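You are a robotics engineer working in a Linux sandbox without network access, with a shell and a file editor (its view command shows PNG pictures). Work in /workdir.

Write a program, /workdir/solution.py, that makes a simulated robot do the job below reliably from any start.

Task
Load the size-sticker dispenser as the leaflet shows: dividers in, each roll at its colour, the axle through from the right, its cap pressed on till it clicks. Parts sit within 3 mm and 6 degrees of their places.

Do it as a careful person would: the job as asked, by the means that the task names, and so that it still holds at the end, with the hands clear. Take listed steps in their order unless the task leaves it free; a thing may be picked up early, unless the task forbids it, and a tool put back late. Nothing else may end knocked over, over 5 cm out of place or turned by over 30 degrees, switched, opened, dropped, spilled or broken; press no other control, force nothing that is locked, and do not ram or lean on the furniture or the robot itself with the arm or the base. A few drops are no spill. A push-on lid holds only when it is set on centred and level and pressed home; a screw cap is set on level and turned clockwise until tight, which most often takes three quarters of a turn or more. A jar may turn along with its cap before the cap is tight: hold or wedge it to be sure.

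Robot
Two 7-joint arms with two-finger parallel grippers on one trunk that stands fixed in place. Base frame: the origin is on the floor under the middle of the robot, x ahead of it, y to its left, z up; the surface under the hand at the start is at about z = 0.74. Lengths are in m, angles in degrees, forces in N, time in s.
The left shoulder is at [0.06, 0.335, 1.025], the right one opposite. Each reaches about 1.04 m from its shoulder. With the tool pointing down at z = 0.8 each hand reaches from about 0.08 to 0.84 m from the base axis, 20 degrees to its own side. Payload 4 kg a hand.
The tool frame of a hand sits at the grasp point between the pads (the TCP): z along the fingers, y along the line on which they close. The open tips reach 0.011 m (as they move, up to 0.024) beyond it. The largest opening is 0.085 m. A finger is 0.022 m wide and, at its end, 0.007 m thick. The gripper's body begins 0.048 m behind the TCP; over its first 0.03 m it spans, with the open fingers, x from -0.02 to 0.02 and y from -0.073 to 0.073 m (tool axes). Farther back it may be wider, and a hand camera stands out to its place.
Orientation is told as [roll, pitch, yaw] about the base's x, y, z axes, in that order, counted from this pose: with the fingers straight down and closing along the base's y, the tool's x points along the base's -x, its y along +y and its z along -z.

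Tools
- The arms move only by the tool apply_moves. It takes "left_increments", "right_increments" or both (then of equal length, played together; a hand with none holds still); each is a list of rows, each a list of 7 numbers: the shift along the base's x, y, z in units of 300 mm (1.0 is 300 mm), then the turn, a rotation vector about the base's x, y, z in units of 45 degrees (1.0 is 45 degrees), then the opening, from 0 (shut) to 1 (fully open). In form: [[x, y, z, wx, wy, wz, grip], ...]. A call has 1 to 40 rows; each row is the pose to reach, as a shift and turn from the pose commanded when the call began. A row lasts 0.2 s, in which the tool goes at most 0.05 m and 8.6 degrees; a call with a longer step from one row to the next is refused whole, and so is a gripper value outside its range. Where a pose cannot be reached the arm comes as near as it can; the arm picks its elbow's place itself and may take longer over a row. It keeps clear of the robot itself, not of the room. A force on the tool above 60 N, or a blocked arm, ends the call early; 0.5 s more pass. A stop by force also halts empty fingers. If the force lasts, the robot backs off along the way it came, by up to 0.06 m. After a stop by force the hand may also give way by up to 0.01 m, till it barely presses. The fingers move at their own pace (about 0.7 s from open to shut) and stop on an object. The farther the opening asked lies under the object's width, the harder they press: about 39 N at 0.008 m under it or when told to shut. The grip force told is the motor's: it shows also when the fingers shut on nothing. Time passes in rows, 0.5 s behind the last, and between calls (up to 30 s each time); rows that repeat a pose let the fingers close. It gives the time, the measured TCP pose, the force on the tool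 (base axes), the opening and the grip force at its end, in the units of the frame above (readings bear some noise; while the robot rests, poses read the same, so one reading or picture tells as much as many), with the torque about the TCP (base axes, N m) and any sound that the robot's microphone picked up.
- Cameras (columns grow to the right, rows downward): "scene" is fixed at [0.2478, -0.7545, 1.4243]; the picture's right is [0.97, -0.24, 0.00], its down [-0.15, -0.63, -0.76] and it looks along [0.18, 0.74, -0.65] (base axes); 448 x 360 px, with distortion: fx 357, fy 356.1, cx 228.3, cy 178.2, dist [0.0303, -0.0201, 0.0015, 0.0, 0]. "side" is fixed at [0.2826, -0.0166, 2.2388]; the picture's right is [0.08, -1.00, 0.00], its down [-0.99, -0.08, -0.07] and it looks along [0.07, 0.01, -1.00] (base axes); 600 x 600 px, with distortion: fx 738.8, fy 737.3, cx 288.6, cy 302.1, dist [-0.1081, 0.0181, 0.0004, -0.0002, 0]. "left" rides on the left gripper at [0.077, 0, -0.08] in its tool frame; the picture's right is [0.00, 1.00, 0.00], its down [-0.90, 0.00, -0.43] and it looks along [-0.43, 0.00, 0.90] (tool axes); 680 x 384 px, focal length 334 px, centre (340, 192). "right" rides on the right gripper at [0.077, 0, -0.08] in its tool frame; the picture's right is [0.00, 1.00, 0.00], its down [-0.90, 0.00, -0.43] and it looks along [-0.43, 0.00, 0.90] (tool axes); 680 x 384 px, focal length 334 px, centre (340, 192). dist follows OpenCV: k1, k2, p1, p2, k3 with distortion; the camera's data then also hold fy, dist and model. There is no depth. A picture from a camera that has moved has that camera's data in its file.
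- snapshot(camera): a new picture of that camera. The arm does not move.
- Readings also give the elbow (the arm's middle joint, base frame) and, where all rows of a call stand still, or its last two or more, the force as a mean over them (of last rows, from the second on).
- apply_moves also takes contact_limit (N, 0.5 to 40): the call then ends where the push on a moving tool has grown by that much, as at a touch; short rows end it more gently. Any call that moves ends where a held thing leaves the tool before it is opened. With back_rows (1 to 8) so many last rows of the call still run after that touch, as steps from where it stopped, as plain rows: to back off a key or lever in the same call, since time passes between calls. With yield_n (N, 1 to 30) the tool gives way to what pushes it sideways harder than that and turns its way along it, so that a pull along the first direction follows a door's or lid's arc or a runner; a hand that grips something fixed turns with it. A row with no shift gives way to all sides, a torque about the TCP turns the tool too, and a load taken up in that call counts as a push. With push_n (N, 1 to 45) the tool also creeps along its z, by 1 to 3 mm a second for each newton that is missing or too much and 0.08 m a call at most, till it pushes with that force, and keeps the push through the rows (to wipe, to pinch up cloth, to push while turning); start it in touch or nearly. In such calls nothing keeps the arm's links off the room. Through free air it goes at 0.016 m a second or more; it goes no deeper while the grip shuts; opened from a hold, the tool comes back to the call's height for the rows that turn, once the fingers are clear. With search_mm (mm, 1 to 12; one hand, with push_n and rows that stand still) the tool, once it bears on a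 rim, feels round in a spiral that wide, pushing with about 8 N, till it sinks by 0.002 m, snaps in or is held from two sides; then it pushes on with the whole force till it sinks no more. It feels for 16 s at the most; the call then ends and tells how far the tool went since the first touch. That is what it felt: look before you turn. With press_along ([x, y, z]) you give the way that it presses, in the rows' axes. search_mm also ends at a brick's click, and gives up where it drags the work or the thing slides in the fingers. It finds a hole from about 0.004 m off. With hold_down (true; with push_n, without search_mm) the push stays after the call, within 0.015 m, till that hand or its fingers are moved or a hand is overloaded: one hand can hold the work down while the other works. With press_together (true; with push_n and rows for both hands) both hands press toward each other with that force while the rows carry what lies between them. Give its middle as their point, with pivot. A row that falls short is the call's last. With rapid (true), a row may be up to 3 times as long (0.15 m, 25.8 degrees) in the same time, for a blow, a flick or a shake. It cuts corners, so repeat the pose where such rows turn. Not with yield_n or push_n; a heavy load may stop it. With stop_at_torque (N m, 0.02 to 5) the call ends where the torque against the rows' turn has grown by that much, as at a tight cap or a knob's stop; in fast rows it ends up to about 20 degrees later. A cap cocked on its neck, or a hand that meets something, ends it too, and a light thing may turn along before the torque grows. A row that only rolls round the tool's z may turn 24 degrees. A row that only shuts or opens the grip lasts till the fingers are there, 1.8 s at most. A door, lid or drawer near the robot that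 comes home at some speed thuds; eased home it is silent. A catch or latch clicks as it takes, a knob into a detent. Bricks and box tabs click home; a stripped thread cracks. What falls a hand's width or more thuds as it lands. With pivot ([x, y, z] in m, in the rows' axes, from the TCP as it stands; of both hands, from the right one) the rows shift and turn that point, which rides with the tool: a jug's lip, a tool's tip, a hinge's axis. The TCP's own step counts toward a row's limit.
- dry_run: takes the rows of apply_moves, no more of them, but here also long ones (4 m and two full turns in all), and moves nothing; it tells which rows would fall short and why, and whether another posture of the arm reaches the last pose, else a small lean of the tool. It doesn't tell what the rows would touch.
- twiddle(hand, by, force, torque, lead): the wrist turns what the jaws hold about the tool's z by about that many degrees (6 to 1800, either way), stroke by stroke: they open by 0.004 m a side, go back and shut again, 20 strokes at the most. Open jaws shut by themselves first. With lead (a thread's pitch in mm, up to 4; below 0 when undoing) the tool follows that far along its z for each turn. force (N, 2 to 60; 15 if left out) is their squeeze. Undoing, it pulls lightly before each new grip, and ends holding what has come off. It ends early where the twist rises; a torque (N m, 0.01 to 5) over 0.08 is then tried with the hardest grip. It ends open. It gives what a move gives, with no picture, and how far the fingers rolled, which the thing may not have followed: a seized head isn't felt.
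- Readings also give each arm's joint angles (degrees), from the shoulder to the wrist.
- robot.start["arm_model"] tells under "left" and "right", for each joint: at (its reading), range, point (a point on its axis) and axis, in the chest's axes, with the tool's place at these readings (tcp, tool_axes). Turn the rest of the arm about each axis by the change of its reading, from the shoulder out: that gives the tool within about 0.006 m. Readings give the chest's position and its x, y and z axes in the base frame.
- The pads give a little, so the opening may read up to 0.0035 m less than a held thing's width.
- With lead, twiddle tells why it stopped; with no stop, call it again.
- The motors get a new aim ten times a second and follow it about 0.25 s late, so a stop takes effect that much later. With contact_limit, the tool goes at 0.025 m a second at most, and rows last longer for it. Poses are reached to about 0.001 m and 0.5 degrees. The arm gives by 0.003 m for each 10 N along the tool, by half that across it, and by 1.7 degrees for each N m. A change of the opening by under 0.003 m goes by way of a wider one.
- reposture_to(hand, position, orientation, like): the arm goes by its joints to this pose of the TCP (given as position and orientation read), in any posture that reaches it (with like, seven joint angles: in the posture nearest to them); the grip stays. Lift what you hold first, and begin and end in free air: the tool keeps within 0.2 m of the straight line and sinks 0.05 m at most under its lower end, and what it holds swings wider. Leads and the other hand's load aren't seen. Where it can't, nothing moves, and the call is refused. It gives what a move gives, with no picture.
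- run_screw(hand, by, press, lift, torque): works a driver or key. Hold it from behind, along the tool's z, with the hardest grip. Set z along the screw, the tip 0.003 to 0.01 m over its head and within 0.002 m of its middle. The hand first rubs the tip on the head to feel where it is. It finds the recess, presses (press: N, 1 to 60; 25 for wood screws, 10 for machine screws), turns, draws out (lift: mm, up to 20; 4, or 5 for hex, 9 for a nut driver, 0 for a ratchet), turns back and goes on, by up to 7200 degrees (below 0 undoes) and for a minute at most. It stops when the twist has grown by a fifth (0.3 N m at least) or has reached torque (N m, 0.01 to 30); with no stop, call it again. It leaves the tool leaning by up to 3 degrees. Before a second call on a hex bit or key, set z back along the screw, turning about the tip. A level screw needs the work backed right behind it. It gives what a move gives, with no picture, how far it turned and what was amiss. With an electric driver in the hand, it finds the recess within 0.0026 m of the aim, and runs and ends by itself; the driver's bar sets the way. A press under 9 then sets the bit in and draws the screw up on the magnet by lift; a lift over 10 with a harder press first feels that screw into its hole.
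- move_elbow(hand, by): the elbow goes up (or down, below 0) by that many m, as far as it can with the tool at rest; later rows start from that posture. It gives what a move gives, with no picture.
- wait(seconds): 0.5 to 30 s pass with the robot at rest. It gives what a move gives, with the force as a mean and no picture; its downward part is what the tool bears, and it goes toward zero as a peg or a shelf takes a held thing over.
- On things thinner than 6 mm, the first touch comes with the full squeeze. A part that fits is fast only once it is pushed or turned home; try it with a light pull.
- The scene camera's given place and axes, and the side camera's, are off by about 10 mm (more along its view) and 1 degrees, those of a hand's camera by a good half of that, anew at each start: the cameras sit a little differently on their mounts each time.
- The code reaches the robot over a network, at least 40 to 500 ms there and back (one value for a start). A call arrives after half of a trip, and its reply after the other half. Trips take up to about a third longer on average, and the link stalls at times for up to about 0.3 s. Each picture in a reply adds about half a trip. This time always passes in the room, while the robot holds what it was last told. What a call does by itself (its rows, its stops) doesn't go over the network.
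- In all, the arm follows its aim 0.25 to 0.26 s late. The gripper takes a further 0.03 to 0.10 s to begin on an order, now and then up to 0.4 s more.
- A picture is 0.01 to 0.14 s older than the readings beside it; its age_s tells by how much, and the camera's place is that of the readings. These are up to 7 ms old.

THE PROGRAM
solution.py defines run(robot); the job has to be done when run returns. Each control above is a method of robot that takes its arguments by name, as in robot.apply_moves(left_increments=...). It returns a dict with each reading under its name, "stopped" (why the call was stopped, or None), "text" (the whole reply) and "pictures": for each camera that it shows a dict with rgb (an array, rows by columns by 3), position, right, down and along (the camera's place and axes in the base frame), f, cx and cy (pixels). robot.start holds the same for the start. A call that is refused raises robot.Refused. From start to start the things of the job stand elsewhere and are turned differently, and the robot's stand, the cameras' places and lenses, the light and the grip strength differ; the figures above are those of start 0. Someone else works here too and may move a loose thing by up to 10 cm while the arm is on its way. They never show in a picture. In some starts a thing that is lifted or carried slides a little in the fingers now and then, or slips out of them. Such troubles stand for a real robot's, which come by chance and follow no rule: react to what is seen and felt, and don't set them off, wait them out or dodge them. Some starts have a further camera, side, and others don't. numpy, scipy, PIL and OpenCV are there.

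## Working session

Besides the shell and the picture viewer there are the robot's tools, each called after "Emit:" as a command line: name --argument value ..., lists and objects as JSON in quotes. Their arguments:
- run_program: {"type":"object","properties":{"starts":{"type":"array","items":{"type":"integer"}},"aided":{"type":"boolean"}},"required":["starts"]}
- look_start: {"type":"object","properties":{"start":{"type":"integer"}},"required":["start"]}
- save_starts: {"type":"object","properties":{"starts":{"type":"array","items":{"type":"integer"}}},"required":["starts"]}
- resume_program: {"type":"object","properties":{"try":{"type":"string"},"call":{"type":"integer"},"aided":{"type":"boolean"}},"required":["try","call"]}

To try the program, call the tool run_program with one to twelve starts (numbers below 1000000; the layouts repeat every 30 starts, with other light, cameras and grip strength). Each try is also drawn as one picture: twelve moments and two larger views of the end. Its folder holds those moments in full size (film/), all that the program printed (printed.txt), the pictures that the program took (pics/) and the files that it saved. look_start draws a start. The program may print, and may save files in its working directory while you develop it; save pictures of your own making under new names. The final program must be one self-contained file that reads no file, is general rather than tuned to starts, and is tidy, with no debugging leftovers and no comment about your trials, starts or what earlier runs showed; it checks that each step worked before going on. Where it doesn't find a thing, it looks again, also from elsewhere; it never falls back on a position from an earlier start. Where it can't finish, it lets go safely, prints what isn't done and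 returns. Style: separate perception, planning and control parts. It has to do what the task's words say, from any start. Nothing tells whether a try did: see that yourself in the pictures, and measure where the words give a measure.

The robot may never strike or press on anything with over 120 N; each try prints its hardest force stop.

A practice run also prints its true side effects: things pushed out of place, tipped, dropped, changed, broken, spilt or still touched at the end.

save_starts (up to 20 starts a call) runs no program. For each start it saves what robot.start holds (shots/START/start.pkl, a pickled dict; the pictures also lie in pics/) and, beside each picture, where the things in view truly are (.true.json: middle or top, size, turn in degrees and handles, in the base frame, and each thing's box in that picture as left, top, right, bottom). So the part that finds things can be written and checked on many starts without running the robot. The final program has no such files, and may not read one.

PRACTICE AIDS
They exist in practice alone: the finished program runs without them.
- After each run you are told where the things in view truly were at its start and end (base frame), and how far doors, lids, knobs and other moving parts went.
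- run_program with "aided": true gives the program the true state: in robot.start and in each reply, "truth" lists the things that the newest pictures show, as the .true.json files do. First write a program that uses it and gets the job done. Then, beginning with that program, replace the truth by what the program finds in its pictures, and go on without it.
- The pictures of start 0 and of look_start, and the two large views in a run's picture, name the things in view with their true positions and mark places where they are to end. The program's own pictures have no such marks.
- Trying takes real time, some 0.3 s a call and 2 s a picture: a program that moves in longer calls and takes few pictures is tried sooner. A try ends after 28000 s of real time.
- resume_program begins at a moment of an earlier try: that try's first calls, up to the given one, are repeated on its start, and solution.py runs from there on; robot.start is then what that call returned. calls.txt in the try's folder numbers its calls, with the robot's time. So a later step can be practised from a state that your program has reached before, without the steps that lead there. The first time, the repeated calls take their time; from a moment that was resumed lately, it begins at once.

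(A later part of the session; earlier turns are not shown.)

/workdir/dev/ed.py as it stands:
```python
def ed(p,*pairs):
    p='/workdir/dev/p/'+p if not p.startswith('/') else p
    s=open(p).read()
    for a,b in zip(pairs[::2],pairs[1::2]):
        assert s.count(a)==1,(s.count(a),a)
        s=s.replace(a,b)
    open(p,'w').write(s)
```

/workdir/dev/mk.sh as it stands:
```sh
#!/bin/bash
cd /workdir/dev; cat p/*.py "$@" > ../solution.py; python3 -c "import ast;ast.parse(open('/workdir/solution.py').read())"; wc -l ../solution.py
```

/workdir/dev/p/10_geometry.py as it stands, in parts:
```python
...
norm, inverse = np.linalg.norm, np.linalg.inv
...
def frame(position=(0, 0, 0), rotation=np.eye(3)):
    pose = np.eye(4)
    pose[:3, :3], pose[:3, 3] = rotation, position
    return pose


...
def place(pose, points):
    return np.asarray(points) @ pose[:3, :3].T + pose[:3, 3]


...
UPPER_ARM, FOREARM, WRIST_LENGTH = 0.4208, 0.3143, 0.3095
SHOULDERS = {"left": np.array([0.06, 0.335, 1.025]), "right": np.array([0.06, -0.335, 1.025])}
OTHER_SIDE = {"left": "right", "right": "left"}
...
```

```bash
cd /workdir/dev && cat p/30_planning.py
```

```text
# ----------------------------------------------------------------------------------------
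# Planning
# ----------------------------------------------------------------------------------------

def posture(side, tool):
    """Joint angles for a tool pose, with the elbow right over the line from shoulder to wrist."""
    reach = tool[:3, 3] - WRIST_LENGTH * tool[:3, 2] - SHOULDERS[side]
    heading = np.arctan2(reach[1], reach[0])
    cosine = (reach @ reach - UPPER_ARM ** 2 - FOREARM ** 2) / (2 * UPPER_ARM * FOREARM)
    bend = np.arccos(np.clip(cosine, -1, 1))
    pitch = (np.arccos(unit(reach)[2])
             - np.arctan2(FOREARM * np.sin(bend), UPPER_ARM + FOREARM * np.cos(bend)))
    forearm = Rotation.from_euler("ZY", [heading, pitch + bend]).as_matrix()
    wrist = forearm.T @ tool[:3, :3] * (-1, -1, 1)
    mirror = 1 if side == "left" else -1
    return np.degrees([-mirror * heading, pitch, 0, bend, mirror * np.arctan2(wrist[1, 2], wrist[0, 2]),
                       np.arccos(np.clip(wrist[2, 2], -1, 1)),
                       mirror * np.arctan2(wrist[2, 1], -wrist[2, 0])])


def strain(side, tool):
    """Near 0 for an easy posture, and 1 or more where the arm should not go."""
    low = np.array([-110, -40, -90, 18, -100, 10, -160])
    high = np.array([110, 110, 90, 143, 100, 112, 160])
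    crowding = 0.18 / norm(place(tool, -WRIST_LENGTH * Z) - SHOULDERS[OTHER_SIDE[side]])
    return float(max(crowding, *abs(2 * posture(side, tool) - low - high) / (high - low)) ** 2)


def lean_of(tool):
    return angle(tool[:3, 2], -Z)


def between(side, start, end, step, turn_step=8.0, corners=()):
    """Tool poses after start up to end; the tool turns the way round that its last joint can."""
    (yaw, lean), (end_yaw, end_lean) = yaw_and_lean(start), yaw_and_lean(end)
    change = posture(side, end) - posture(side, start)
    expected = (change[0] + change[6]) * (1 if side == "right" else -1)
    turned = end_yaw - yaw + 360 * np.round((expected - end_yaw + yaw) / 360)
    line = np.array([start[:3, 3], *corners, end[:3, 3]])
    lengths = np.cumsum(norm(np.diff(line, axis=0, prepend=line[:1]), axis=1) + 1e-9)
    count = int(max(lengths[-1] / step, (abs(turned) + norm(end_lean - lean)) / turn_step)) + 1
    return [frame([np.interp(share * lengths[-1], lengths, values) for values in line.T],
                  attitude(yaw + share * turned, lean + share * (end_lean - lean)))
            for share in np.arange(1, count + 1) / count]


def low_way(load, start, end, obstacles, cell=6 * MM):
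    """The corners of a way that leads round things rather than over them.

    A part that slips out then has only a short fall, and stays where it can be picked up.
    """
    ends = np.array([start[:3, 3], end[:3, 3]])
    (x, y), (x_end, y_end) = ends[:, :2].min(axis=0) - 0.25, ends[:, :2].max(axis=0) + 0.25
    spots = np.moveaxis(np.mgrid[x:x_end:cell, y:y_end:cell], 0, -1)
    around = np.moveaxis(np.mgrid[-20:21, -20:21], 0, -1) * cell
    underside = relief(carried(load, frame(rotation=-end[:3, :3])), around, cell / 2)
    levels = grey_dilation(relief(obstacles, spots, 15 * MM), structure=underside, mode="constant", cval=10)
    nodes = np.arange(levels.size).reshape(levels.shape)
    links = [(nodes[1:], nodes[:-1]), (nodes[:, 1:], nodes[:, :-1]),
             (nodes[1:, 1:], nodes[:-1, :-1]), (nodes[1:, :-1], nodes[:-1, 1:])]
    these, those = (np.concatenate([link[i].ravel() for link in links]) for i in (0, 1))
    spots, levels = spots.reshape(-1, 2), levels.ravel()
    first, last = (np.argmin(norm(spots - point[:2], axis=1)) for point in ends)
    costs = 1 + ((levels - levels[first]).clip(0) / (10 * MM)) ** 2
    weights = (costs[these] + costs[those]) * norm(spots[these] - spots[those], axis=1)
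    onward = csgraph.dijkstra(coo_matrix((weights, (these, those)), shape=(len(spots),) * 2),
                              directed=False, indices=last, return_predecessors=True)[1]
    way = [first]
    while way[-1] != last:
        way.append(onward[way[-1]])
    corners = cv2.approxPolyDP(spots[way].astype(np.float32), cell / 2, closed=False)[1:-1, 0]
    return np.c_[corners, np.full(len(corners), ends[0, 2])]


def route(side, load, start, end, obstacles, corners=(), margin=10 * MM):
    """Tool poses up from start, across no higher than the load needs, and down to end; or None."""
    poses = [start] + between(side, start, end, 15 * MM, turn_step=5, corners=corners)
    levels = min(start[2, 3], end[2, 3]) + np.arange(0, 0.3, 0.006)

    def at_level(pose, level):
        return shifted(pose, (level - pose[2, 3]) * Z)

    heights = [next((level for level in levels
                     if gap(carried(load, at_level(pose, level)), obstacles, margin) >= margin), None)
               for pose in poses]
    if None in heights:
        return None
    heights[0], heights[-1] = max(heights[0], start[2, 3]), max(heights[-1], end[2, 3])
    heights = np.minimum(np.maximum.accumulate(heights), np.maximum.accumulate(heights[::-1])[::-1])
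    heights = np.maximum(np.r_[heights[0], heights[:-1]], np.r_[heights[1:], heights[-1]]).clip(heights)
    path = [at_level(pose, level) for pose, level in zip(poses, heights)]
    if max(strain(side, pose) for pose in path) > max(1.2, strain(side, start) + 0.1):
        return None
    bends = norm(np.diff([pose[:3, 3] for pose in path], 2, axis=0), axis=1) > 1e-6
    return list(itertools.compress(path, [True, *bends, True])) + [end]


def viewpoint(side, target, offset, yaw, swing, obstacles):
    """A tool pose at that offset from the target, swung about it as the arm's reach demands."""
    wanted = swung(frame(target + offset, attitude(yaw)), swing * Y, target)
    outward = unit(np.cross(Z, target - SHOULDERS[side]))
    changes = itertools.product((0, 0.03, 0.06, 0.09), range(-45, 46, 5))
    for rise, lean in sorted(changes, key=lambda change: 300 * change[0] + abs(change[1])):
        tool = swung(shifted(wanted, -rise * wanted[:3, 2]), lean * outward, target)
        if strain(side, tool) < 0.95 and gap(carried(hand_parts(FULL_OPENING), tool), obstacles) > 15 * MM:
            return tool
    return None


@dataclass(frozen=True, eq=False)
class Grasp:
    tool: np.ndarray                    # in the part's frame
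    width: float
    openings: tuple                     # to approach with, the widest that fits first
    cost: float


def grasps(spot, closing, width, openings, depths, leans, cost=0.0):
    """Grasps whose finger tips reach so far beyond the spot (all in mm), from either side."""
    found = []
    for (rank, depth), lean, flip in itertools.product(enumerate(depths), leans, (0, 180)):
        axes = turn(lean * closing) @ turn(shortest_turn(Y, closing)) @ attitude(flip)
        tcp = np.array(spot) * MM + axes[:, 2] * (depth * MM - finger_reach(width * MM))
        found.append(Grasp(frame(tcp, axes), width * MM, tuple(np.array(openings) * MM), cost + 0.4 * rank))
    return found


ALL_ROUND, HALF_ROUND = range(-180, 180, 15), range(-90, 91, 15)
GRASPS = {
    DIVIDER: (grasps((0, 0, 4), Y, 4, (22, 12), (-12, -22), ALL_ROUND)
              + grasps((0, 0, 0), X, 76, (85,), (11, 4), ALL_ROUND, cost=1)
              + grasps((0, 0, -16), X, 76, (85,), (11, 4), ALL_ROUND, cost=1.3)
              + grasps((0, 0, 9), Z, 78, (85,), (11, 4), ALL_ROUND, cost=1.5)),
    ROLL: (grasps((0, 0, 0), X, 56, (77, 65), (18, 9), HALF_ROUND)
           + grasps((0, 0, 0), Y, 25, (45, 33), (4, -10), (0,), cost=1)),
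    CAP: (grasps((0, 3, 0), X, 22, (46, 30), (7, 3), HALF_ROUND)
          + grasps((0, 0, 0), Y, 20, (40, 28), (7, 2), (0,), cost=1)),
    AXLE: (grasps((0, -13, 0), X, 22, (50, 30), (13, 6), (0,))
           + grasps((0, 70, 0), X, 8, (30, 16), (6,), (0,), cost=1))}

# How a part can rest on the board, in groups from the most useful to the least.
AS_SEATED, TIPPED = [np.eye(3)], [turn(90 * X), turn(-90 * X)]
RESTS = {DIVIDER: [AS_SEATED, [turn(90 * Y), turn(-90 * Y)] + TIPPED, [turn(180 * Y)]],
         ROLL: [AS_SEATED, TIPPED], CAP: [AS_SEATED, TIPPED], AXLE: [AS_SEATED]}

# From a part's seat to where it is brought before it goes in, in the dispenser's frame.
WAY_IN = {DIVIDER: 35 * MM * Z, ROLL: 95 * MM * X + 33 * MM * Z,
          AXLE: -(AXLE_LENGTH + 18 * MM) * Y, CAP: 35 * MM * Y}
FITTING_SIDES = {DIVIDER: ("right", "left"), ROLL: ("right", "left"), AXLE: ("right",), CAP: ("left",)}
MOST_LEAN = 62
APPROACH = 60 * MM


def same_poses(part):
    """Poses that differ from the part's only by its symmetry."""
    if part.shape is DIVIDER:
        return [part.pose, part.pose @ frame(rotation=turn(180 * Z))]
    level = frame(part.pose[:3, 3], upright(part.pose[:3, 1]))
    return [level @ frame(rotation=turn(roll * Y)) for roll in ALL_ROUND]


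def is_engaged(part, seat):
    """Whether the axle's tip is already in the dispenser, or the cap on that tip."""
    if part.shape not in (AXLE, CAP) or angle(part.pose[:3, 1], seat[:3, 1]) > 20:
        return False
    origin, way = place(inverse(seat), part.pose[:3, 3]), seat[:3, :3].T @ part.pose[:3, 1]
    on_line = norm(origin - way * origin[1] / way[1]) < 5 * MM
    return on_line and (origin[1] > -AXLE_LENGTH if part.shape is AXLE else abs(origin[1]) < 13 * MM)


def backed(tool, length):
    return shifted(tool, -length * tool[:3, 2])


def release_opening(width):
    return min(width + 10 * MM, FULL_OPENING)


def has_room(tool, opening, obstacles, margin=0.5 * MM):
    """Whether the hand can come to this pose along its fingers, or leave it that way."""
    return all(gap(carried(hand_parts(opening), backed(tool, length)), obstacles, margin) >= margin
               for length in np.array([0, 0.1, 0.25, 0.5, 1]) * APPROACH)


@dataclass(frozen=True, eq=False)
class Pick:
    side: str
    tool: np.ndarray
    width: float
    opening: float
    held: Thing                         # in the tool's frame
    cost: float


class Planner:
    """Works out how to take one part from where it lies to its seat, or a step nearer to it."""

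    def __init__(self, bench, name, failed=()):
        self.bench, self.part, self.failed = bench, bench.parts.get(name), failed
        self.obstacles = bench.ground() + bench.things(but=name)

    def picks(self, sides):
        """The grasps that have room and are within reach, the best first; sides gives their costs."""
        part, options = self.part, []
        level = self.bench.level_at(part.centre)
        for pose, grasp in itertools.product(same_poses(part), GRASPS[part.shape]):
            tool = pose @ grasp.tool
            if lean_of(tool) < MOST_LEAN:
                tips = Thing(fingers(round(grasp.width, 3)), tool).bottom
                tool = shifted(tool, max(0, level + 0.7 * MM - tips) * Z)
                cost = grasp.cost + lean_of(tool) / 30
                cost += sum(distance(tool, other) < 10 * MM and turn_between(tool, other) < 20
                            for other in self.failed)
                later = frame(self.bench.labels.pose[:3, 3], tool[:3, :3])
                for side, extra in sides.items():
                    effort = max(strain(side, tool), strain(side, backed(tool, APPROACH)))
                    if effort < 1:
                        total = cost + extra + (effort + min(strain(side, later), 1)) / 2
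                        options.append((total, side, tool, pose, grasp))
        for cost, side, tool, pose, grasp in sorted(options, key=lambda option: option[0]):
            if gap(carried(hand_parts(grasp.width), tool), self.obstacles, MM) > 0.3 * MM:
                for opening in grasp.openings:
                    if has_room(tool, opening, self.obstacles + [part]):
                        yield Pick(side, tool, grasp.width, opening, part.at(inverse(tool) @ pose), cost)
                        break

    def has_route(self, pick, end, margin):
        load = hand_parts(pick.width) + [pick.held]
        return (strain(pick.side, end) < 1 and gap(carried(load, end), self.obstacles, margin) >= margin
                and route(pick.side, load, pick.tool, end, self.obstacles) is not None)

    def to_seat(self, pick, seat):
        """The part's pose in the seat and how far above it the fingers must let go, or None."""
        shape = pick.held.shape
        if pick.side not in FITTING_SIDES[shape]:
            return None
        way_in = seat[:3, :3] @ WAY_IN[shape]
        upright_only = shape in (AXLE, CAP)
        goals = [seat] + ([] if upright_only else [seat @ frame(rotation=turn(180 * Z))])
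        for goal in sorted(goals, key=lambda goal: turn_between(goal, pick.tool @ pick.held.pose)):
            tool = goal @ inverse(pick.held.pose)
            if lean_of(tool) > (5 if upright_only else 35) or strain(pick.side, tool) > 1:
                continue
            for drop in np.array((0, 3, 6, 9) if shape is ROLL else (0,)) * MM:
                if all(has_room(shifted(tool, drop * Z), opening, self.obstacles)
                       for opening in (pick.width, release_opening(pick.width))):
                    if is_engaged(self.part, seat) or self.has_route(pick, shifted(tool, way_in), 2 * MM):
                        return goal, drop
                    break
        return None

    def to_board(self, pick, rests):
        """A pose in which to set the part down on the bare board, or None."""
        held, bench = pick.held, self.bench
        spots = bench.GRID[::4, ::4][bench.bare[::4, ::4] > 25 * MM]
        yaws = np.arange(-180, 180, 30)
        for rest in rests:
            if angle(rest @ held.pose[2, :3], -Z) > MOST_LEAN:
                continue
            resting = held.at(frame(rotation=rest))
            lying = shifted(resting.pose, -resting.centre * (1, 1, 0) - resting.bottom * Z)
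            options = []
            for yaw in yaws:
                turned = frame(bench.floor * Z, turn(yaw * Z)) @ lying
                footprint = place(turned, held.shape.points[::3])[:, :2]
                room = bench.room(spots[:, None] + footprint).min(axis=1)
                costs = (norm(spots - pick.tool[:2, 3], axis=1) + norm(spots - bench.labels.pose[:2, 3], axis=1)
                         - 8 * room.clip(0, 40 * MM) + turn_between(turned, pick.tool @ held.pose) / 1500)
                options += [(cost, shifted(turned, [*spot, 0]))
                            for cost, spot in zip(costs[room > 12 * MM], spots[room > 12 * MM])]
            for _, goal in sorted(options, key=lambda option: option[0]):
                tool = goal @ inverse(held.pose)
                handy = min(strain(side, frame(tool[:3, 3], attitude(180))) for side in FITTING_SIDES[held.shape])
                if (max(handy, strain(pick.side, tool), strain(pick.side, backed(tool, APPROACH))) < 0.9
                        and gap([held.at(goal)], bench.things(), 15 * MM) >= 15 * MM
                        and has_room(tool, release_opening(pick.width), self.obstacles, margin=0.1 * MM)
                        and self.has_route(pick, tool, -MM)):
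                    return goal
        return None

    def plan(self, seats, sides):
        """A pick, the part's next pose and the drop into its seat, which is None on the board."""
        picks = []
        for pick in self.picks(sides):
            picks.append(pick)
            for seat in seats:
                if fitting := self.to_seat(pick, seat):
                    return pick, *fitting
        for rests, pick in itertools.product(RESTS[self.part.shape], picks):
            if (goal := self.to_board(pick, rests)) is not None:
                return pick, goal, None
        return None
```

```bash
cd /workdir/dev && cat p/40_control.py
```

```text
# ----------------------------------------------------------------------------------------
# Control
# ----------------------------------------------------------------------------------------

TRAVEL, CARRY, NEAR, FINE, CREEP = np.array([45, 22, 5, 1.5, 0.8]) * MM        # length of a row


class Setback(Exception):
    """A step did not go as planned; the job looks again and may try once more."""


class Robot:
    """The robot's controls, its two hands and its newest readings."""

    def __init__(self, controls):
        self.controls = controls
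        self.readings = controls.start
        self.hands = {side: Hand(self, side) for side in SHOULDERS}

    def call(self, control, **arguments):
        try:
            return getattr(self.controls, control)(**arguments)
        except self.controls.Refused as reason:
            raise Setback(f"the robot refused {control}: {reason}") from None

    def play(self, rows, **options):
        """Plays rows of tool poses, given for each hand that is to move. Tells why it stopped."""
        for hand, poses in rows.items():
            options[hand.side + "_increments"] = hand.increments(poses)
        self.readings = self.call("apply_moves", **options)
        for hand, poses in rows.items():
            hand.aim = poses[-1]
        return self.readings["stopped"]

    def heard_click(self):
        return bool(re.search("snap|click", str(self.readings.get("heard"))))


class Hand:
    """One arm with its gripper and camera.

    Rows count from the pose last commanded, which the robot does not tell, so the hand
    keeps its own estimate of it (aim) and refines that with each reading in free air.
    """

    def __init__(self, robot, side):
        self.robot, self.side = robot, side
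        self.aim = self.pose
        self.opening = FULL_OPENING
        self.camera = None
        self.pick = None            # how it holds a part, if it does
        self.doubt = 1.0            # variance of the aim's position, mm^2
        self.scatter = 0.5          # variance of the tool about its aim, mm^2

    def reading(self, name):
        return np.array(self.robot.readings[f"{self.side}_{name}"])

    @property
    def pose(self):
        turned = Rotation.from_euler("xyz", self.reading("orientation"), degrees=True)
        return frame(self.reading("position"), turned.as_matrix() @ TOOL_DOWN)

    @property
    def load(self):
        """The gripper and what it holds, in the tool's frame."""
        return hand_parts(self.pick.width) + [self.pick.held] if self.pick else hand_parts(self.opening)

    def tool_for(self, pose):
        """The tool's pose that puts the held part at this one."""
        return pose @ inverse(self.pick.held.pose)

    def picture(self):
        picture = self.robot.call("snapshot", camera=self.side)["pictures"][self.side]
        self.camera = self.camera or Camera(picture, self.pose)
        return View(picture, self.camera, self.pose, float(self.reading("grip_width")))

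    def increments(self, poses):
        shifts = [(pose[:3, 3] - self.aim[:3, 3]) / 0.3 for pose in poses]
        turns = [turn_vector(pose[:3, :3] @ self.aim[:3, :3].T) / 45 for pose in poses]
        return np.c_[shifts, turns, [self.opening / FULL_OPENING] * len(poses)].tolist()

    def move(self, *stops, touch=None):
        """Goes through stops, each a pose and the row length on the way to it.

        With touch (N) it ends at a contact and then returns True.
        """
        rows = [self.aim]
        for pose, step in stops:
            rows += between(self.side, rows[-1], pose, step)
        options = {"contact_limit": touch} if touch else {}
        while len(rows) > 1:
            path = list(itertools.takewhile(lambda row: turn_between(row, rows[0]) < 165, rows[:41]))
            rows = rows[len(path) - 1:]
            stopped = self.robot.play({self: path[1:]}, **options)
            fell_short = "out of reach" in self.robot.readings["text"]
            self.update_aim(path, stopped, fell_short, free=not touch)
            self.check_hold(stopped)
            if stopped and touch:
                return True
            if stopped or fell_short:
                raise Setback(f"the {self.side} arm did not get there: {stopped or 'out of reach'}")
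        return False

    def is_at(self, pose):
        return distance(self.pose, pose) < 10 * MM and turn_between(self.pose, pose) < 3

    def update_aim(self, path, stopped, fell_short, free):
        measured = self.pose
        if stopped and "row's line" in stopped:
            row = min(int(re.search(r"row (\d+)", stopped).group(1)), len(path) - 1)
            start = path[row - 1][:3, 3]
            way = unit(path[row][:3, 3] - start)
            self.aim = frame(start + way * (way @ (measured[:3, 3] - start)), path[row][:3, :3])
            self.doubt += 0.1
        elif stopped or fell_short or not self.is_at(path[-1]):
            self.aim, self.doubt = measured, 1.0
        else:
            steps = [distance(a, b) / MM for a, b in zip(path, path[1:])]
            for step in steps:
                if step > 0.1:
                    self.scatter = 0.55 * self.scatter + 0.45 * min(1.2, 0.04 + 0.04 * step)
            if free and sum(steps) > 2:
                self.doubt += 0.0005 * sum(steps)
                gain = self.doubt / (self.doubt + self.scatter + 0.03)
                position = (1 - gain) * self.aim[:3, 3] + gain * measured[:3, 3]
                self.aim, self.doubt = frame(position, measured[:3, :3]), self.doubt * (1 - gain)

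    def is_twisted(self):
        """Whether the arm has strayed from the posture that the plans count on."""
        return abs(self.reading("joint angles") - posture(self.side, self.aim)).max() > 75

    def reposture(self, pose):
        angles = Rotation.from_matrix(pose[:3, :3] @ TOOL_DOWN).as_euler("xyz", degrees=True)
        self.robot.readings = self.robot.call(
            "reposture_to", hand=self.side, position=pose[:3, 3].tolist(), orientation=angles.tolist(),
            like=posture(self.side, pose).tolist())
        self.aim, self.doubt = self.pose, 1.0

    def set_opening(self, opening):
        self.opening, self.pick = opening, None
        self.robot.play({self: [self.aim]})

    def holds(self, width):
        return max(width / 2, width - 4 * MM) < self.reading("grip_width") < width + 1.5 * MM

    def check_hold(self, stopped=None):
        if self.pick and ("left the tool" in (stopped or "") or not self.holds(self.pick.width)):
            self.let_go()
            raise Setback("the part left the fingers")

    def take(self, pick):
        """From where the approach begins, goes in and grips."""
        self.set_opening(pick.opening)
        self.move((backed(pick.tool, 6 * MM), NEAR), (pick.tool, FINE), touch=4)
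        miss = place(inverse(pick.tool), self.pose[:3, 3])
        if norm(miss) < 2.5 * MM:
            self.set_opening(0.0)
            if self.holds(pick.width):
                self.pick = replace(pick, held=pick.held.at(shifted(pick.held.pose, -miss * (1, 0, 1))))
                return
            self.set_opening(pick.opening)
        self.back_off()
        raise Setback("the fingers did not get hold of the part")

    def let_go(self):
        self.set_opening(release_opening(self.pick.width))
        self.back_off()

    def back_off(self):
        self.move((backed(self.aim, 10 * MM), NEAR), (backed(self.aim, APPROACH), CARRY))


def set_down(hand, goal):
    """From just above the goal, lowers the held part till it touches and lets go."""
    hand.move((shifted(hand.tool_for(goal), -5 * MM * Z), FINE), touch=2)
    hand.let_go()


# From where the way in begins, the stops (mm from the seat) and row lengths that lead over the seat.
FEELING = {DIVIDER: [((0, 0, 18), CREEP)], ROLL: [((66, 0, 33), NEAR), ((52, 0, 33), CREEP), ((0, 0, 33), NEAR)]}
NUDGES = {DIVIDER: [0 * Y, 0 * Y, 0.7 * Y, -0.7 * Y, 0.8 * X, -0.8 * X, 1.4 * Y, -1.4 * Y, 1.7 * X, -1.7 * X],
          ROLL: [0 * Y, Y, -Y, 8 * Z, 2 * Y + 8 * Z, -2 * Y + 8 * Z]}


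def put_in(hand, seat, axes, drop):
    """Feels the way into the seat with a divider or a roll and lets go there."""
    shape, home = hand.pick.held.shape, hand.tool_for(seat)
    for nudge in NUDGES[shape]:
        start = shifted(home, axes @ (WAY_IN[shape] + nudge * MM))
        stops = [(shifted(home, axes @ (stop + nudge) * MM), step) for stop, step in FEELING[shape]]
        end = shifted(home, axes @ nudge * (1, 1, 0) * MM + (drop or -2 * MM) * Z)
        hand.move((start, FINE))
        hand.move(*stops, (end, NEAR), touch=3)
        if distance(hand.pose, end) < 17 * MM:
            return hand.let_go()
        hand.move((shifted(hand.aim, (start - hand.aim)[2, 3] * Z), NEAR), (start, NEAR))
    raise Setback("the part does not go into its seat")


PECKS = [radius * MM * np.array([np.sin(way), 0, -np.cos(way)])
         for radius, count in ((0.8, 6), (1.6, 12)) for way in np.arange(count) * 2 * np.pi / count]


class Push:
    """Moves the held axle or cap along the axle's line; depths count from its seat, inwards."""

    def __init__(self, hand, seat):
        self.hand, self.line = hand, seat
        self.inward = 1 if hand.pick.held.shape is AXLE else -1

    @property
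    def depth(self):
        return self.inward * place(inverse(self.line), (self.hand.pose @ self.hand.pick.held.pose)[:3, 3])[1]

    def move(self, *stops, touch=4):
        return self.hand.move(*((self.hand.tool_for(self.line @ frame(self.inward * depth * Y)), step)
                                for depth, step in stops), touch=touch)

    def find_hole(self, pivot=None, lever=None):
        """Tries all round the spot where the tip was stopped, by shifting or about a pivot."""
        line, stop = self.line, self.depth
        for peck in PECKS:
            self.move((stop - 2.5 * MM, FINE), touch=None)
            offset = line[:3, :3] @ peck
            self.line = (shifted(line, offset) if pivot is None else
                         swung(line, np.degrees(np.cross(line[:3, 1], offset) / lever), pivot))
            self.move((stop - 2.5 * MM, CREEP), touch=None)
            self.move((stop + 6 * MM, CREEP))
            if self.depth > stop + 4 * MM:
                return
        self.line = line
        raise Setback("the hole was not found")

    def run(self, stops, near_enough):
        """Goes through stops till something holds it up at a depth that is near enough."""
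        for _ in range(4):
            if not self.move(*(stop for stop in stops if stop[0] > self.depth)) or self.depth > near_enough:
                return
            tip = self.depth + AXLE_LENGTH
            if self.inward > 0 and tip > 12 * MM:
                self.find_hole(self.line[:3, 3], tip)
            else:
                self.find_hole()
        raise Setback("the part does not go all the way in")

    def withdraw(self):
        self.move((-norm(WAY_IN[self.hand.pick.held.shape]), NEAR), touch=None)


def thread_axle(hand, seat):
    """Pushes the axle through, slowly at the two end plates, and lets go."""
    push = Push(hand, seat)
    try:
        push.run([(-AXLE_LENGTH + 8 * MM, CREEP), (-24 * MM, NEAR), (8 * MM, CREEP)], near_enough=-4 * MM)
    except Setback:
        if hand.pick:
            push.withdraw()
        raise
    push.move((push.depth - MM, CREEP), touch=None)
    hand.let_go()


def press_cap(robot, seat):
    """Pushes the cap onto the axle, whose knob the right hand holds, till it clicks."""
    left, right = robot.hands["left"], robot.hands["right"]
    push = Push(left, seat)
    try:
        push.run([(-20 * MM, FINE), (0, CREEP)], near_enough=-7 * MM)
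    except Setback:
        if left.pick:
            push.withdraw()
        raise
    clicked = robot.heard_click()
    starts = {left: (left.aim, -seat[:3, 1]), right: (right.aim, seat[:3, 1])}

    def squeeze(*lengths):
        stopped = robot.play({hand: [shifted(start, length * MM * way) for length in lengths]
                              for hand, (start, way) in starts.items()})
        return stopped or max(norm(hand.reading("ft_force")) for hand in starts) > 30

    length = 0
    while not clicked and length < 24:
        length += 2
        overloaded = squeeze(length - 1, length, length)
        clicked = robot.heard_click()
        if overloaded:
            break
    squeeze(length / 2, 1, 1)
    for hand in starts:
        hand.let_go()
    if not clicked:
        raise Setback("the cap did not click")
```

```bash
cd /workdir/dev && cat p/50_job.py; echo ------; cat spy.py; echo -----; cat x_drop.py; echo ----; cat sm.py
```

```text
# ----------------------------------------------------------------------------------------
# The job
# ----------------------------------------------------------------------------------------

PARKED = {"left": frame((0.33, 0.47, 1.05), attitude(180)), "right": frame((0.33, -0.55, 1.05), attitude(180))}
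TALLEST = 0.09                          # nothing on the board stands higher
MOST_MOVES, MOST_SETBACKS = 45, 14

# Ways to look at a spot: the tool's offset from it, its yaw, and its swing about the base's y.
FROM_AFAR = ((-0.04, 0, 0.3), 180, 0)
FROM_CLOSE = [((0, 0.07, 0.13), 180, 0), ((0, 0, 0.14), 180, -32), ((0, -0.07, 0.13), 180, 0)]
FOR_CALIBRATION = [((0, 0.11, 0.13), 180, 0), ((0, -0.11, 0.13), 180, 0), ((-0.03, 0, 0.13), 180, -25),
                   ((0.04, 0, 0.22), 180, 0), ((0, 0, 0.14), 270, 0), ((0, 0, 0.14), 90, 0)]
BESIDE_THE_AXLE = [((-0.1, 0, 0.11), 250, 0), ((0.1, 0, 0.11), 270, 0)]


class Job:
    def __init__(self, controls):
        self.robot = Robot(controls)
        self.hands = self.robot.hands
        self.bench = None
        self.last_side = "right"
        self.just_seen = None           # the part that was looked at last, if nothing moved since
        self.failed_grasps = []
        self.put_off = collections.Counter()
        self.surveys = 0
        self.clicked = False

    # Getting about

    def obstacles(self, hand):
        """What the hand must keep clear of; an empty one stays above all that is on the board."""
        other = self.hands[OTHER_SIDE[hand.side]]
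        things = carried(other.load, other.aim)
        if self.bench:
            things += self.bench.ground() + self.bench.things()
        if not hand.pick:
            things.append(Thing(SLAB, frame((TABLE_HEIGHT + BOARD_THICKNESS + TALLEST) * Z)))
        return things

    def make_way_for(self, hand):
        other = self.hands[OTHER_SIDE[hand.side]]
        if not other.pick and distance(other.aim, PARKED[other.side]) > 0.02:
            self.travel(other, PARKED[other.side])
        self.last_side = hand.side

    def go(self, hand, pose):
        self.make_way_for(hand)
        (self.carry if hand.pick else self.travel)(hand, pose)

    def travel(self, hand, pose):
        path = route(hand.side, hand.load, hand.aim, pose, self.obstacles(hand))
        if path is None or hand.is_twisted():
            hand.move((shifted(hand.aim, max(0, TABLE_HEIGHT + 0.22 - hand.aim[2, 3]) * Z), CARRY))
            hand.reposture(PARKED[hand.side])
            path = route(hand.side, hand.load, hand.aim, pose, self.obstacles(hand))
        if path is None:
            raise Setback(f"the {hand.side} hand has no way there")
        hand.move(*((stop, TRAVEL) for stop in path))

    def carry(self, hand, pose):
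        """Moves the held part, low and slowly enough to stop at a touch."""
        trip = hand.load, hand.aim, pose, self.obstacles(hand)
        path = route(hand.side, *trip, low_way(*trip)) or route(hand.side, *trip)
        if path is None:
            raise Setback(f"the {hand.side} hand has no way there")
        if hand.move(*((stop, CARRY) for stop in path), touch=6):
            raise Setback("the part met something on its way")

    # Looking

    def look(self, target, ways, side=None):
        """Views of the target, by the given hand or the one that has it easier."""
        def effort(side):
            return strain(side, frame(target + 0.14 * Z, attitude(180))) + 0.3 * (side != self.last_side)

        hand, views = self.hands[side or min(self.hands, key=effort)], []
        for way in ways:
            tool = viewpoint(hand.side, target, *way, self.obstacles(hand))
            if tool is not None:
                self.go(hand, tool)
                if hand.opening < FULL_OPENING:
                    hand.set_opening(FULL_OPENING)
                views.append(hand.picture())
        return views

    def find_dispenser(self):
        """Finds the dispenser by its labels and calibrates both hands' cameras on them."""
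        height = TABLE_HEIGHT + BOARD_THICKNESS + AXLE_HEIGHT + LABEL_CENTRES[0, 2]
        for y, x in itertools.product((-0.15, 0.1, -0.4, 0.35), (0.43, 0.55, 0.33)):
            views = self.look(np.array([x, y, height]), [FROM_AFAR])
            if views and (found := find_labels(views[0], height)):
                pose, colours = found[0], [found[1][bay][0] for bay in range(len(BAYS))]
                for side in ("right", "left"):
                    views += self.look(place(pose, LABEL_CENTRES.mean(axis=0)), FOR_CALIBRATION, side)
                labels = calibrate(pose, views, colours, [hand.camera for hand in self.hands.values()])
                if support(labels, views, [Thing(WALLS, labels.pose)]) > SURE:
                    self.bench = Bench(labels, colours)
                    return
        raise Setback("the dispenser was not found")

    def survey(self):
        """Looks along the whole board, each time from other places, and finds all parts anew."""
        bench, views = self.bench, []
        middle = bench.board.centre if bench.board else bench.labels.centre
        shift = (0, 0.05, -0.04)[self.surveys % 3]
        for i, y in enumerate(np.linspace(0.36, -0.36, 7)):
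            swing = -20 * ((i + self.surveys) % 2)
            views += self.look(middle + (shift, y, 0), [((0.06, 0, 0.28), 180, swing)])
        self.surveys, self.just_seen = self.surveys + 1, None
        bench.map_board(views)
        bench.track_dispenser(views, slack=2 * MM)
        for name in sorted(self.loose_parts(), key=lambda name: name not in bench.parts):
            bench.locate(name, views)
            if name in bench.parts and self.surveys == 1 and not bench.is_seated(name):
                bench.note_holder(name)

    def loose_parts(self):
        """Once the axle is through, it keeps the dividers and rolls in place."""
        return ["axle", "cap"] if self.bench.is_seated("axle") else list(self.bench.kit)

    def inspect(self, name):
        """Looks closely at a part; one that is lost may be hidden in the dispenser."""
        bench = self.bench
        for _ in range(2):
            known = bench.parts.get(name) or bench.kit[name].at(bench.seats(bench.kit[name])[0])
            views = self.look(known.centre, FROM_CLOSE)
            remote = norm(known.centre - bench.labels.centre) > 0.11
            bench.track_dispenser(views, slack=(2 if remote else 0.7) * MM)
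            bench.locate(name, views)
            if name not in bench.parts:
                raise Setback(f"the {name} was not found")
            if norm(bench.parts[name].centre - known.centre) < 0.04:
                break
        if name == "cap" and not is_engaged(bench.parts[name], bench.along_axle(CAP_SEAT)):
            self.find_bore(views)
        self.just_seen = name

    def find_bore(self, views):
        """Turns the cap's frame round if its bore is at the other end."""
        cap = self.bench.parts["cap"]
        for end in (1, -1, 0):
            sign = bore_sign(cap, views)
            if abs(sign) > 0.6:
                self.bench.parts["cap"] = cap.at(cap.pose @ frame(rotation=turn(180 * (sign < 0) * Z)))
                return
            out = end * unit(cap.pose[:3, 1] * (1, 1, 0))
            yaw = np.degrees(np.arctan2(-out[1], -out[0]))
            views = views + self.look(cap.centre, [(0.12 * out + 0.115 * Z, yaw, 0)])
        raise Setback("the cap's bore does not show")

    def check_held(self, hand, views):
        """Measures how the part really sits in the fingers."""
        hand.check_hold()
        held = find_held(hand.pick.held.at(hand.pose @ hand.pick.held.pose), views, self.bench.things())
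        if held:
            hand.pick = replace(hand.pick, held=held.at(inverse(hand.pose) @ held.pose))

    # Working

    def to_do(self):
        """The parts that are not yet in place, by the leaflet's steps and in each the nearest first."""
        bench = self.bench

        def urgency(name):
            remoteness = distance(bench.parts[name].pose, bench.labels.pose) if name in bench.parts else np.inf
            return self.put_off[name], remoteness

        rolls = [f"{colour} roll" for colour in bench.colours]
        steps = [name for name in bench.kit if bench.kit[name].shape is DIVIDER], rolls[:3], rolls[3:], ["axle"]
        names = [name for step in steps for name in sorted(step, key=urgency)
                 if name in self.loose_parts() and not bench.is_seated(name)]
        return names + ([] if self.clicked else ["cap"])

    def planner(self, name):
        return Planner(self.bench, name, self.failed_grasps)

    def advance(self, name):
        """Takes the part to its seat or, where no grasp allows that, to a better place."""
        bench, self.just_seen = self.bench, None
        sides = {side: 0.3 * (side != self.last_side) for side in self.hands}
        plan = self.planner(name).plan(bench.free_seats(name), sides)
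        if plan is None:
            self.put_off[name] += 1
            raise Setback(f"the fingers have no way to the {name}")
        pick, goal, drop = plan
        hand = self.grasp(pick)
        part = bench.parts.pop(name)
        if drop is None:
            self.lift(hand)
            self.put_aside(hand, goal)
        else:
            goal = self.fit(hand, goal, drop, is_engaged(part, goal))
        bench.parts[name] = part.at(goal)
        self.inspect(name)

    def grasp(self, pick):
        hand = self.hands[pick.side]
        self.go(hand, backed(pick.tool, APPROACH))
        self.failed_grasps.append(pick.tool)
        hand.take(pick)
        self.failed_grasps.pop()
        return hand

    def lift(self, hand):
        if hand.move((shifted(hand.aim, 14 * MM * Z), NEAR), touch=10):
            self.failed_grasps.append(hand.pick.tool)
            hand.let_go()
            raise Setback("the part is stuck")

    def put_aside(self, hand, goal):
        self.go(hand, shifted(hand.tool_for(goal), 16 * MM * Z))
        set_down(hand, goal)

    def fit(self, hand, seat, drop, engaged):
        """Brings the held part before its seat, checks on the dispenser and puts it in."""
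        bench, shape = self.bench, hand.pick.held.shape
        local = inverse(bench.labels.pose) @ seat
        if not engaged:
            self.lift(hand)
            self.bring_before(hand, local)
        if shape is CAP:
            self.hold_knob()
            if not engaged:
                self.check_held(hand, [hand.picture()])
        seat = bench.labels.pose @ local
        if shape is AXLE:
            thread_axle(hand, seat)
        elif shape is CAP:
            press_cap(self.robot, seat)
            self.clicked = True
        else:
            put_in(hand, seat, bench.labels.pose[:3, :3], drop)
        return seat

    def bring_before(self, hand, local):
        """Carries the held part to where its way in begins; it follows a dispenser that has moved."""
        bench, shape = self.bench, hand.pick.held.shape
        for _ in range(3):
            labels = bench.labels
            start = labels.pose @ frame(WAY_IN[shape]) @ local
            self.go(hand, hand.tool_for(start))
            if shape is AXLE:
                views = self.look(place(start, AXLE_LENGTH * Y), BESIDE_THE_AXLE, "left")
                self.check_held(hand, views)
                self.make_way_for(hand)
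            else:
                views = [hand.picture()]
            bench.track_dispenser(views, 5 * MM, carried([hand.pick.held], hand.pose))
            if bench.labels is labels:
                return
        raise Setback("the dispenser does not stay where it is")

    def hold_knob(self):
        axle = self.bench.parts["axle"]
        planner = self.planner("axle")
        planner.obstacles += carried(self.hands["left"].load, self.hands["left"].aim)
        for pick in planner.picks({"right": 0}):
            if place(inverse(axle.pose), pick.tool[:3, 3])[1] < 0:
                return self.grasp(pick)
        raise Setback("the fingers have no way to the axle's knob")

    def empty_hands(self):
        """Sets down whatever the hands hold."""
        for hand in self.hands.values():
            if hand.pick and self.bench.is_seated("axle") and hand.pick.held.shape is AXLE:
                hand.let_go()
        for hand in self.hands.values():
            if hand.pick:
                pick = replace(hand.pick, tool=hand.aim)
                goal = self.planner(None).to_board(pick, sum(RESTS[pick.held.shape], []))
                if goal is not None:
                    with contextlib.suppress(Setback):
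                        self.put_aside(hand, goal)
            if hand.pick:
                with contextlib.suppress(Setback):
                    hand.move((frame([*hand.aim[:2, 3], self.bench.floor], hand.aim[:3, :3]), NEAR), touch=2)
            if hand.pick:
                hand.let_go()

    def work(self):
        """Works till all is in place, looking at everything again after each setback."""
        setbacks, moves, unsure = 0, 0, True
        while setbacks < MOST_SETBACKS and moves < MOST_MOVES:
            try:
                if self.bench is None:
                    self.find_dispenser()
                if unsure:
                    self.empty_hands()
                    self.survey()
                    unsure = False
                if not self.to_do():
                    return
                name = self.to_do()[0]
                if name != self.just_seen:
                    self.inspect(name)
                else:
                    moves += 1
                    self.advance(name)
            except Setback as reason:
                print(f"Setback: {reason}.")
                setbacks, unsure = setbacks + 1, True

    def finish(self):
        """Lets go, takes the hands out of the way and tells how far the job got."""
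        for action in (self.empty_hands, *(functools.partial(self.travel, hand, PARKED[side])
                                           for side, hand in self.hands.items())):
            try:
                action()
            except Setback as reason:
                print(f"Setback: {reason}.")
        left_over = self.to_do() if self.bench else ["all parts"]
        print(f"Not in place: {', '.join(left_over)}." if left_over else "The dispenser is loaded.")


def run(robot):
    job = Job(robot)
    job.work()
    job.finish()
------


# ---------------- development harness ----------------
import pickle, time, traceback
np.set_printoptions(precision=2, suppress=True, linewidth=220)
class Spy:
    def __init__(s, r): s.r=r; s.start=r.start; s.Refused=r.Refused; s.log=[]; s.truth={}; s.T=r.start.get('truth') or []; s.t=0; s.n=0
    def __getattr__(s, n):
        f=getattr(s.r,n)
        def g(**kw):
            o=f(**kw); s.n+=1
            if o.get('truth'): s.T=o['truth']
            s.t=o.get('time_s',s.t)
            s.log.append((n,kw,{k:v for k,v in o.items() if k!='pictures'}))
            ex=[l for l in o['text'].split('\n') if not l.startswith(('left','right','chest','time','stopped in row'))]
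            if n!='snapshot' and (ex or o.get('heard') or (o.get('stopped') and 'as was asked' not in o['stopped'])): print('      [%d] !'%s.n,o.get('heard'),(o.get('stopped') or '')[:150],[e[:150] for e in ex])
            return o
        return g
G={'views':[],'events':[]}
def wrap(cls,name,after=None,before=None):
    f=getattr(cls,name) if cls else globals()[name]
    def g(*a,**k):
        if before: before(*a,**k)
        t=time.process_time(); r=f(*a,**k)
        if after: after(r,time.process_time()-t,*a,**k)
        return r
    setattr(cls,name,g) if cls else globals().__setitem__(name,g)
def rel(p): return ((np.array(p)-G['B'])/MM).round(1)
def truth_of(b,views=None):
    n={DIVIDER:'divider',CAP:'end cap',AXLE:'axle'}.get(b.shape) or b.colour+' st'
    cen=place(b.pose,(b.shape.corners.max(0)+b.shape.corners.min(0))/2)
    tr=[t for T in ([v.truth for v in views] if views else [G['spy'].T]) for t in T or [] if n in t['name']]
    own='at %s tilt %.1f yaw %.1f'%(rel(cen),angle(b.pose[:3,2] if b.shape is DIVIDER else b.pose[:3,1],Z),np.degrees(np.arctan2(-b.pose[0,1],b.pose[1,1])))
    if not tr: return own
    t=min(tr[::-1],key=lambda t:round(norm(t['centre']-cen),3)); return own+' | err %s true tilt %.1f yaw %.1f'%(((cen-t['centre'])*1000).round(1),t['tilt'],t['yaw'])
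LOG=open('log.txt','w'); _print=print
def print(*a,**k): _print(*a,file=LOG,flush=True)
def say(*a): print('[%d %.0fs]'%(G['spy'].n,G['spy'].t),*a)
_view=View.__init__
def view_init(self,picture,camera,tool,opening):
    _view(self,picture,camera,tool,opening); self.truth=G['spy'].T; self.id=len(G['views'])
    G['views'].append(dict(pic={k:(cv2.imencode('.png',v)[1] if k=='rgb' else v) for k,v in picture.items()},tool=tool,width=opening,side=G['spy'].log[-1][1]['camera'],truth=self.truth,call=G['spy'].n))
View.__init__=view_init
def state(b): return dict(labels=b.labels.pose,colours=b.colours,parts={n:p.pose for n,p in b.parts.items()},holders={n:p.pose for n,p in b.holders.items()})
def bench_made(r,t,b,labels,colours):
    G['B']=labels.pose[:3,3]-[0.05,0,0.038]; say('dispenser',G['B']*1000,turn_vector(labels.pose[:3,:3]),[h.camera.error*([1000]*3+[1]*3) for h in G['job'].hands.values()])
    G['cams']={k:h.camera.error for k,h in G['job'].hands.items()}
wrap(Bench,'__init__',bench_made)
wrap(Bench,'locate',lambda r,t,b,n,v: say('  locate',n,'v%d-%d'%(v[0].id,v[-1].id) if v else 'no views','%.2f'%r,truth_of(b.parts[n],v) if n in b.parts else 'LOST','SEATED' if b.is_seated(n) else '','%.1fs'%t),
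     lambda b,n,v: G['events'].append(('locate',n,[x.id for x in v],state(b))))
wrap(Bench,'track_dispenser',lambda r,t,b,v,*a,**k: (not r or norm(rel(b.labels.pose[:3,3])[:2]-G.get('K',[50,0]))>0.6) and (G.__setitem__('K',rel(b.labels.pose[:3,3])[:2]),say('  track',r,'v%d'%v[0].id,rel(b.labels.pose[:3,3]),turn_vector(b.labels.pose[:3,:3])[2].round(2))),
     lambda b,v,*a,**k: G['events'].append(('track',None,[x.id for x in v],state(b))))
def planned(r,t,pl,seats,sides):
    if r is None: return say('PLAN none %.1fs'%t)
    p,goal,drop=r; put=goal@inverse(p.held.pose)
    say('PLAN %s w%.0f o%.0f yaw %.0f lean %.0f cost %.2f -> %s yaw %.0f lean %.0f drop %s %.1fs'%(p.side,p.width/MM,p.opening/MM,yaw_and_lean(p.tool)[0],lean_of(p.tool),p.cost,rel(goal[:3,3]),yaw_and_lean(put)[0],lean_of(put),drop,t))
wrap(Planner,'plan',planned,lambda pl,seats,sides: G['events'].append(('plan',G.get('name'),None,state(pl.bench))))
wrap(Job,'advance',None,lambda j,n: G.__setitem__('name',n))
wrap(None,'find_held',lambda r,t,p,v,o: say('  held v%d'%v[0].id,'none' if r is None else '%s turn %s sup %.2f %s'%((r.centre-p.centre)/MM,turn_vector(r.pose[:3,:3]@p.pose[:3,:3].T),support(r,v,o),truth_of(r,v))),
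     lambda p,v,o: G['events'].append(('held',(G.get('name'),p.pose),[x.id for x in v],state(G['job'].bench))))
wrap(None,'bore_sign',lambda r,t,c,v: say('  bore %.2f'%r))
wrap(Hand,'reposture',None,lambda h,p: say('  reposture',h.side,h.reading('joint angles'),posture(h.side,h.aim)))
wrap(Hand,'move',lambda r,t,h,*s,touch=None: r and say('    touch',h.side,'short',((h.pose[:3,3]-s[-1][0][:3,3])/MM).round(1),h.reading('ft_force')))
wrap(Hand,'take',lambda r,t,h,p: say('    grip %.1f'%(h.reading('grip_width')/MM),'miss',(h.pose[:3,3]-p.tool[:3,3])/MM,'F',h.reading('ft_force')))
def run(robot):
    G['spy']=Spy(robot); G['job']=job=Job(G['spy'])
    try:
        setup(job); job.work(); job.finish(); say('end')
    except Exception: traceback.print_exc(); print(traceback.format_exc())
    finally:
        _print(*[l[:110] for l in open('log.txt').read().split('\n') if l.startswith(('Setback','Not in','The disp','Trace','TEST'))][-6:],sep='\n')
        pickle.dump(dict(views=G['views'],events=G['events'],log=G['spy'].log,cams=G.get('cams'),B=G.get('B')),open('data.pkl','wb'))
MOST_SETBACKS=6
def setup(job): pass
-----

# forced slips: the hand opens at a random point of a carry
MOST_SETBACKS=14
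CHANCE={DIVIDER:0.5,ROLL:0.4,AXLE:0.6,CAP:0.7}; MOST_DROPS=5; SALT=0
_move=Hand.move
def slipping_move(self,*stops,touch=None):
    if self.pick and stops[0][1]==CARRY and G.get('name') not in G['diced'] and G['drops']<MOST_DROPS:
        G['diced'].add(G.get('name'))
        if G['rng'].random()<CHANCE[self.pick.held.shape]:
            rows=[self.aim]
            for pose,step in stops: rows+=between(self.side,rows[-1],pose,step)
            k=G['rng'].integers(2,len(rows)); G['drops']+=1
            _move(self,*[(r,CARRY*1.01) for r in rows[1:k+1]])
            print('TEST drop',G.get('name'),'at',rel((self.aim@self.pick.held.pose)[:3,3]))
            self.opening=release_opening(self.pick.width); self.robot.play({self:[self.aim]})
            self.check_hold('left the tool')
    return _move(self,*stops,touch=touch)
Hand.move=slipping_move
def setup(job):
    G['rng']=np.random.default_rng(SALT+int(abs(job.robot.readings['pictures']['scene']['position'][0])*1e4)); G['diced']=set(); G['drops']=0
----
import sys,re,glob
# compact view of harness logs: only what is out of the ordinary
for d in sorted(glob.glob('/workdir/runs/%s'%sys.argv[1])):
    L=open(d+'/log.txt').read().split('\n'); print('=====',d.split('/')[-1],L[-2][:60]); last=''; name=''
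    for l in L:
        l=re.sub(r'\s+',' ',l); show=False
        m=re.search(r'locate (.*?) v(\d+)-(\d+) ([\d.]+) (.*)',l)
        if m:
            name=m.group(1); n=int(m.group(3))-int(m.group(2))+1; e=re.search(r'err \[(.*?)\] true tilt ([\d.]+)',l)
            err=max(abs(float(x)) for x in e.group(1).split()) if e else 0
            tilt=float(e.group(2)) if e else 0
            odd=abs(tilt-(0 if 'divider' in name else 90))>4
            show='LOST' in l or err>(1.6 if n<6 else 6) or odd and n<6 or float(m.group(4))<0.5
            l=re.sub(r' yaw [-\d.]+ ?(SEATED)? [\d.]+s$',r' \1',l)
        elif 'PLAN' in l:
            last='%s: %s'%(name,l); show='none' in l or 'drop None' in l or not re.search(r'lean [012] cost',l)
            if show: l=last; last=''
        elif re.search('Setback|Not in|Trace|File|Error|TEST|held|!',l):
            show=True
            if last and 'held' not in l and 'snap' not in l: print('  (',last[:110]); last=''
        elif 'touch' in l:
            v=[float(x) for x in re.search(r'short \[(.*?)\]',l).group(1).split()]; show=max(map(abs,v))>11.5
        elif 'track' in l: show='True' in l
        if show: print(' ',l[:150])
```

```bash
cd /workdir/dev && cat ed.py && python3 - <<'E'
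from ed import ed
ed('p/30_planning.py','crowding = 0.18 / norm(place(tool, -WRIST_LENGTH * Z) - SHOULDERS[OTHER_SIDE[side]])','crowding = 0.2 / norm((place(tool, -WRIST_LENGTH * Z) - SHOULDERS[OTHER_SIDE[side]])[:2])')
ed('p/50_job.py','"left": frame((0.33, 0.47, 1.05)','"left": frame((0.33, 0.55, 1.05)')
E
./mk.sh spy.py
```

```text
def ed(p,*pairs):
    p='/workdir/dev/p/'+p if not p.startswith('/') else p
    s=open(p).read()
    for a,b in zip(pairs[::2],pairs[1::2]):
        assert s.count(a)==1,(s.count(a),a)
        s=s.replace(a,b)
    open(p,'w').write(s)
1807 ../solution.pyTraceback (most recent call last):
  File "<stdin>", line 2, in <module>
  File "/workdir/dev/ed.py", line 3, in ed
    s=open(p).read()
      ~~~~^^^
FileNotFoundError: [Errno 2] No such file or directory: '/workdir/dev/p/p/30_planning.py'
```

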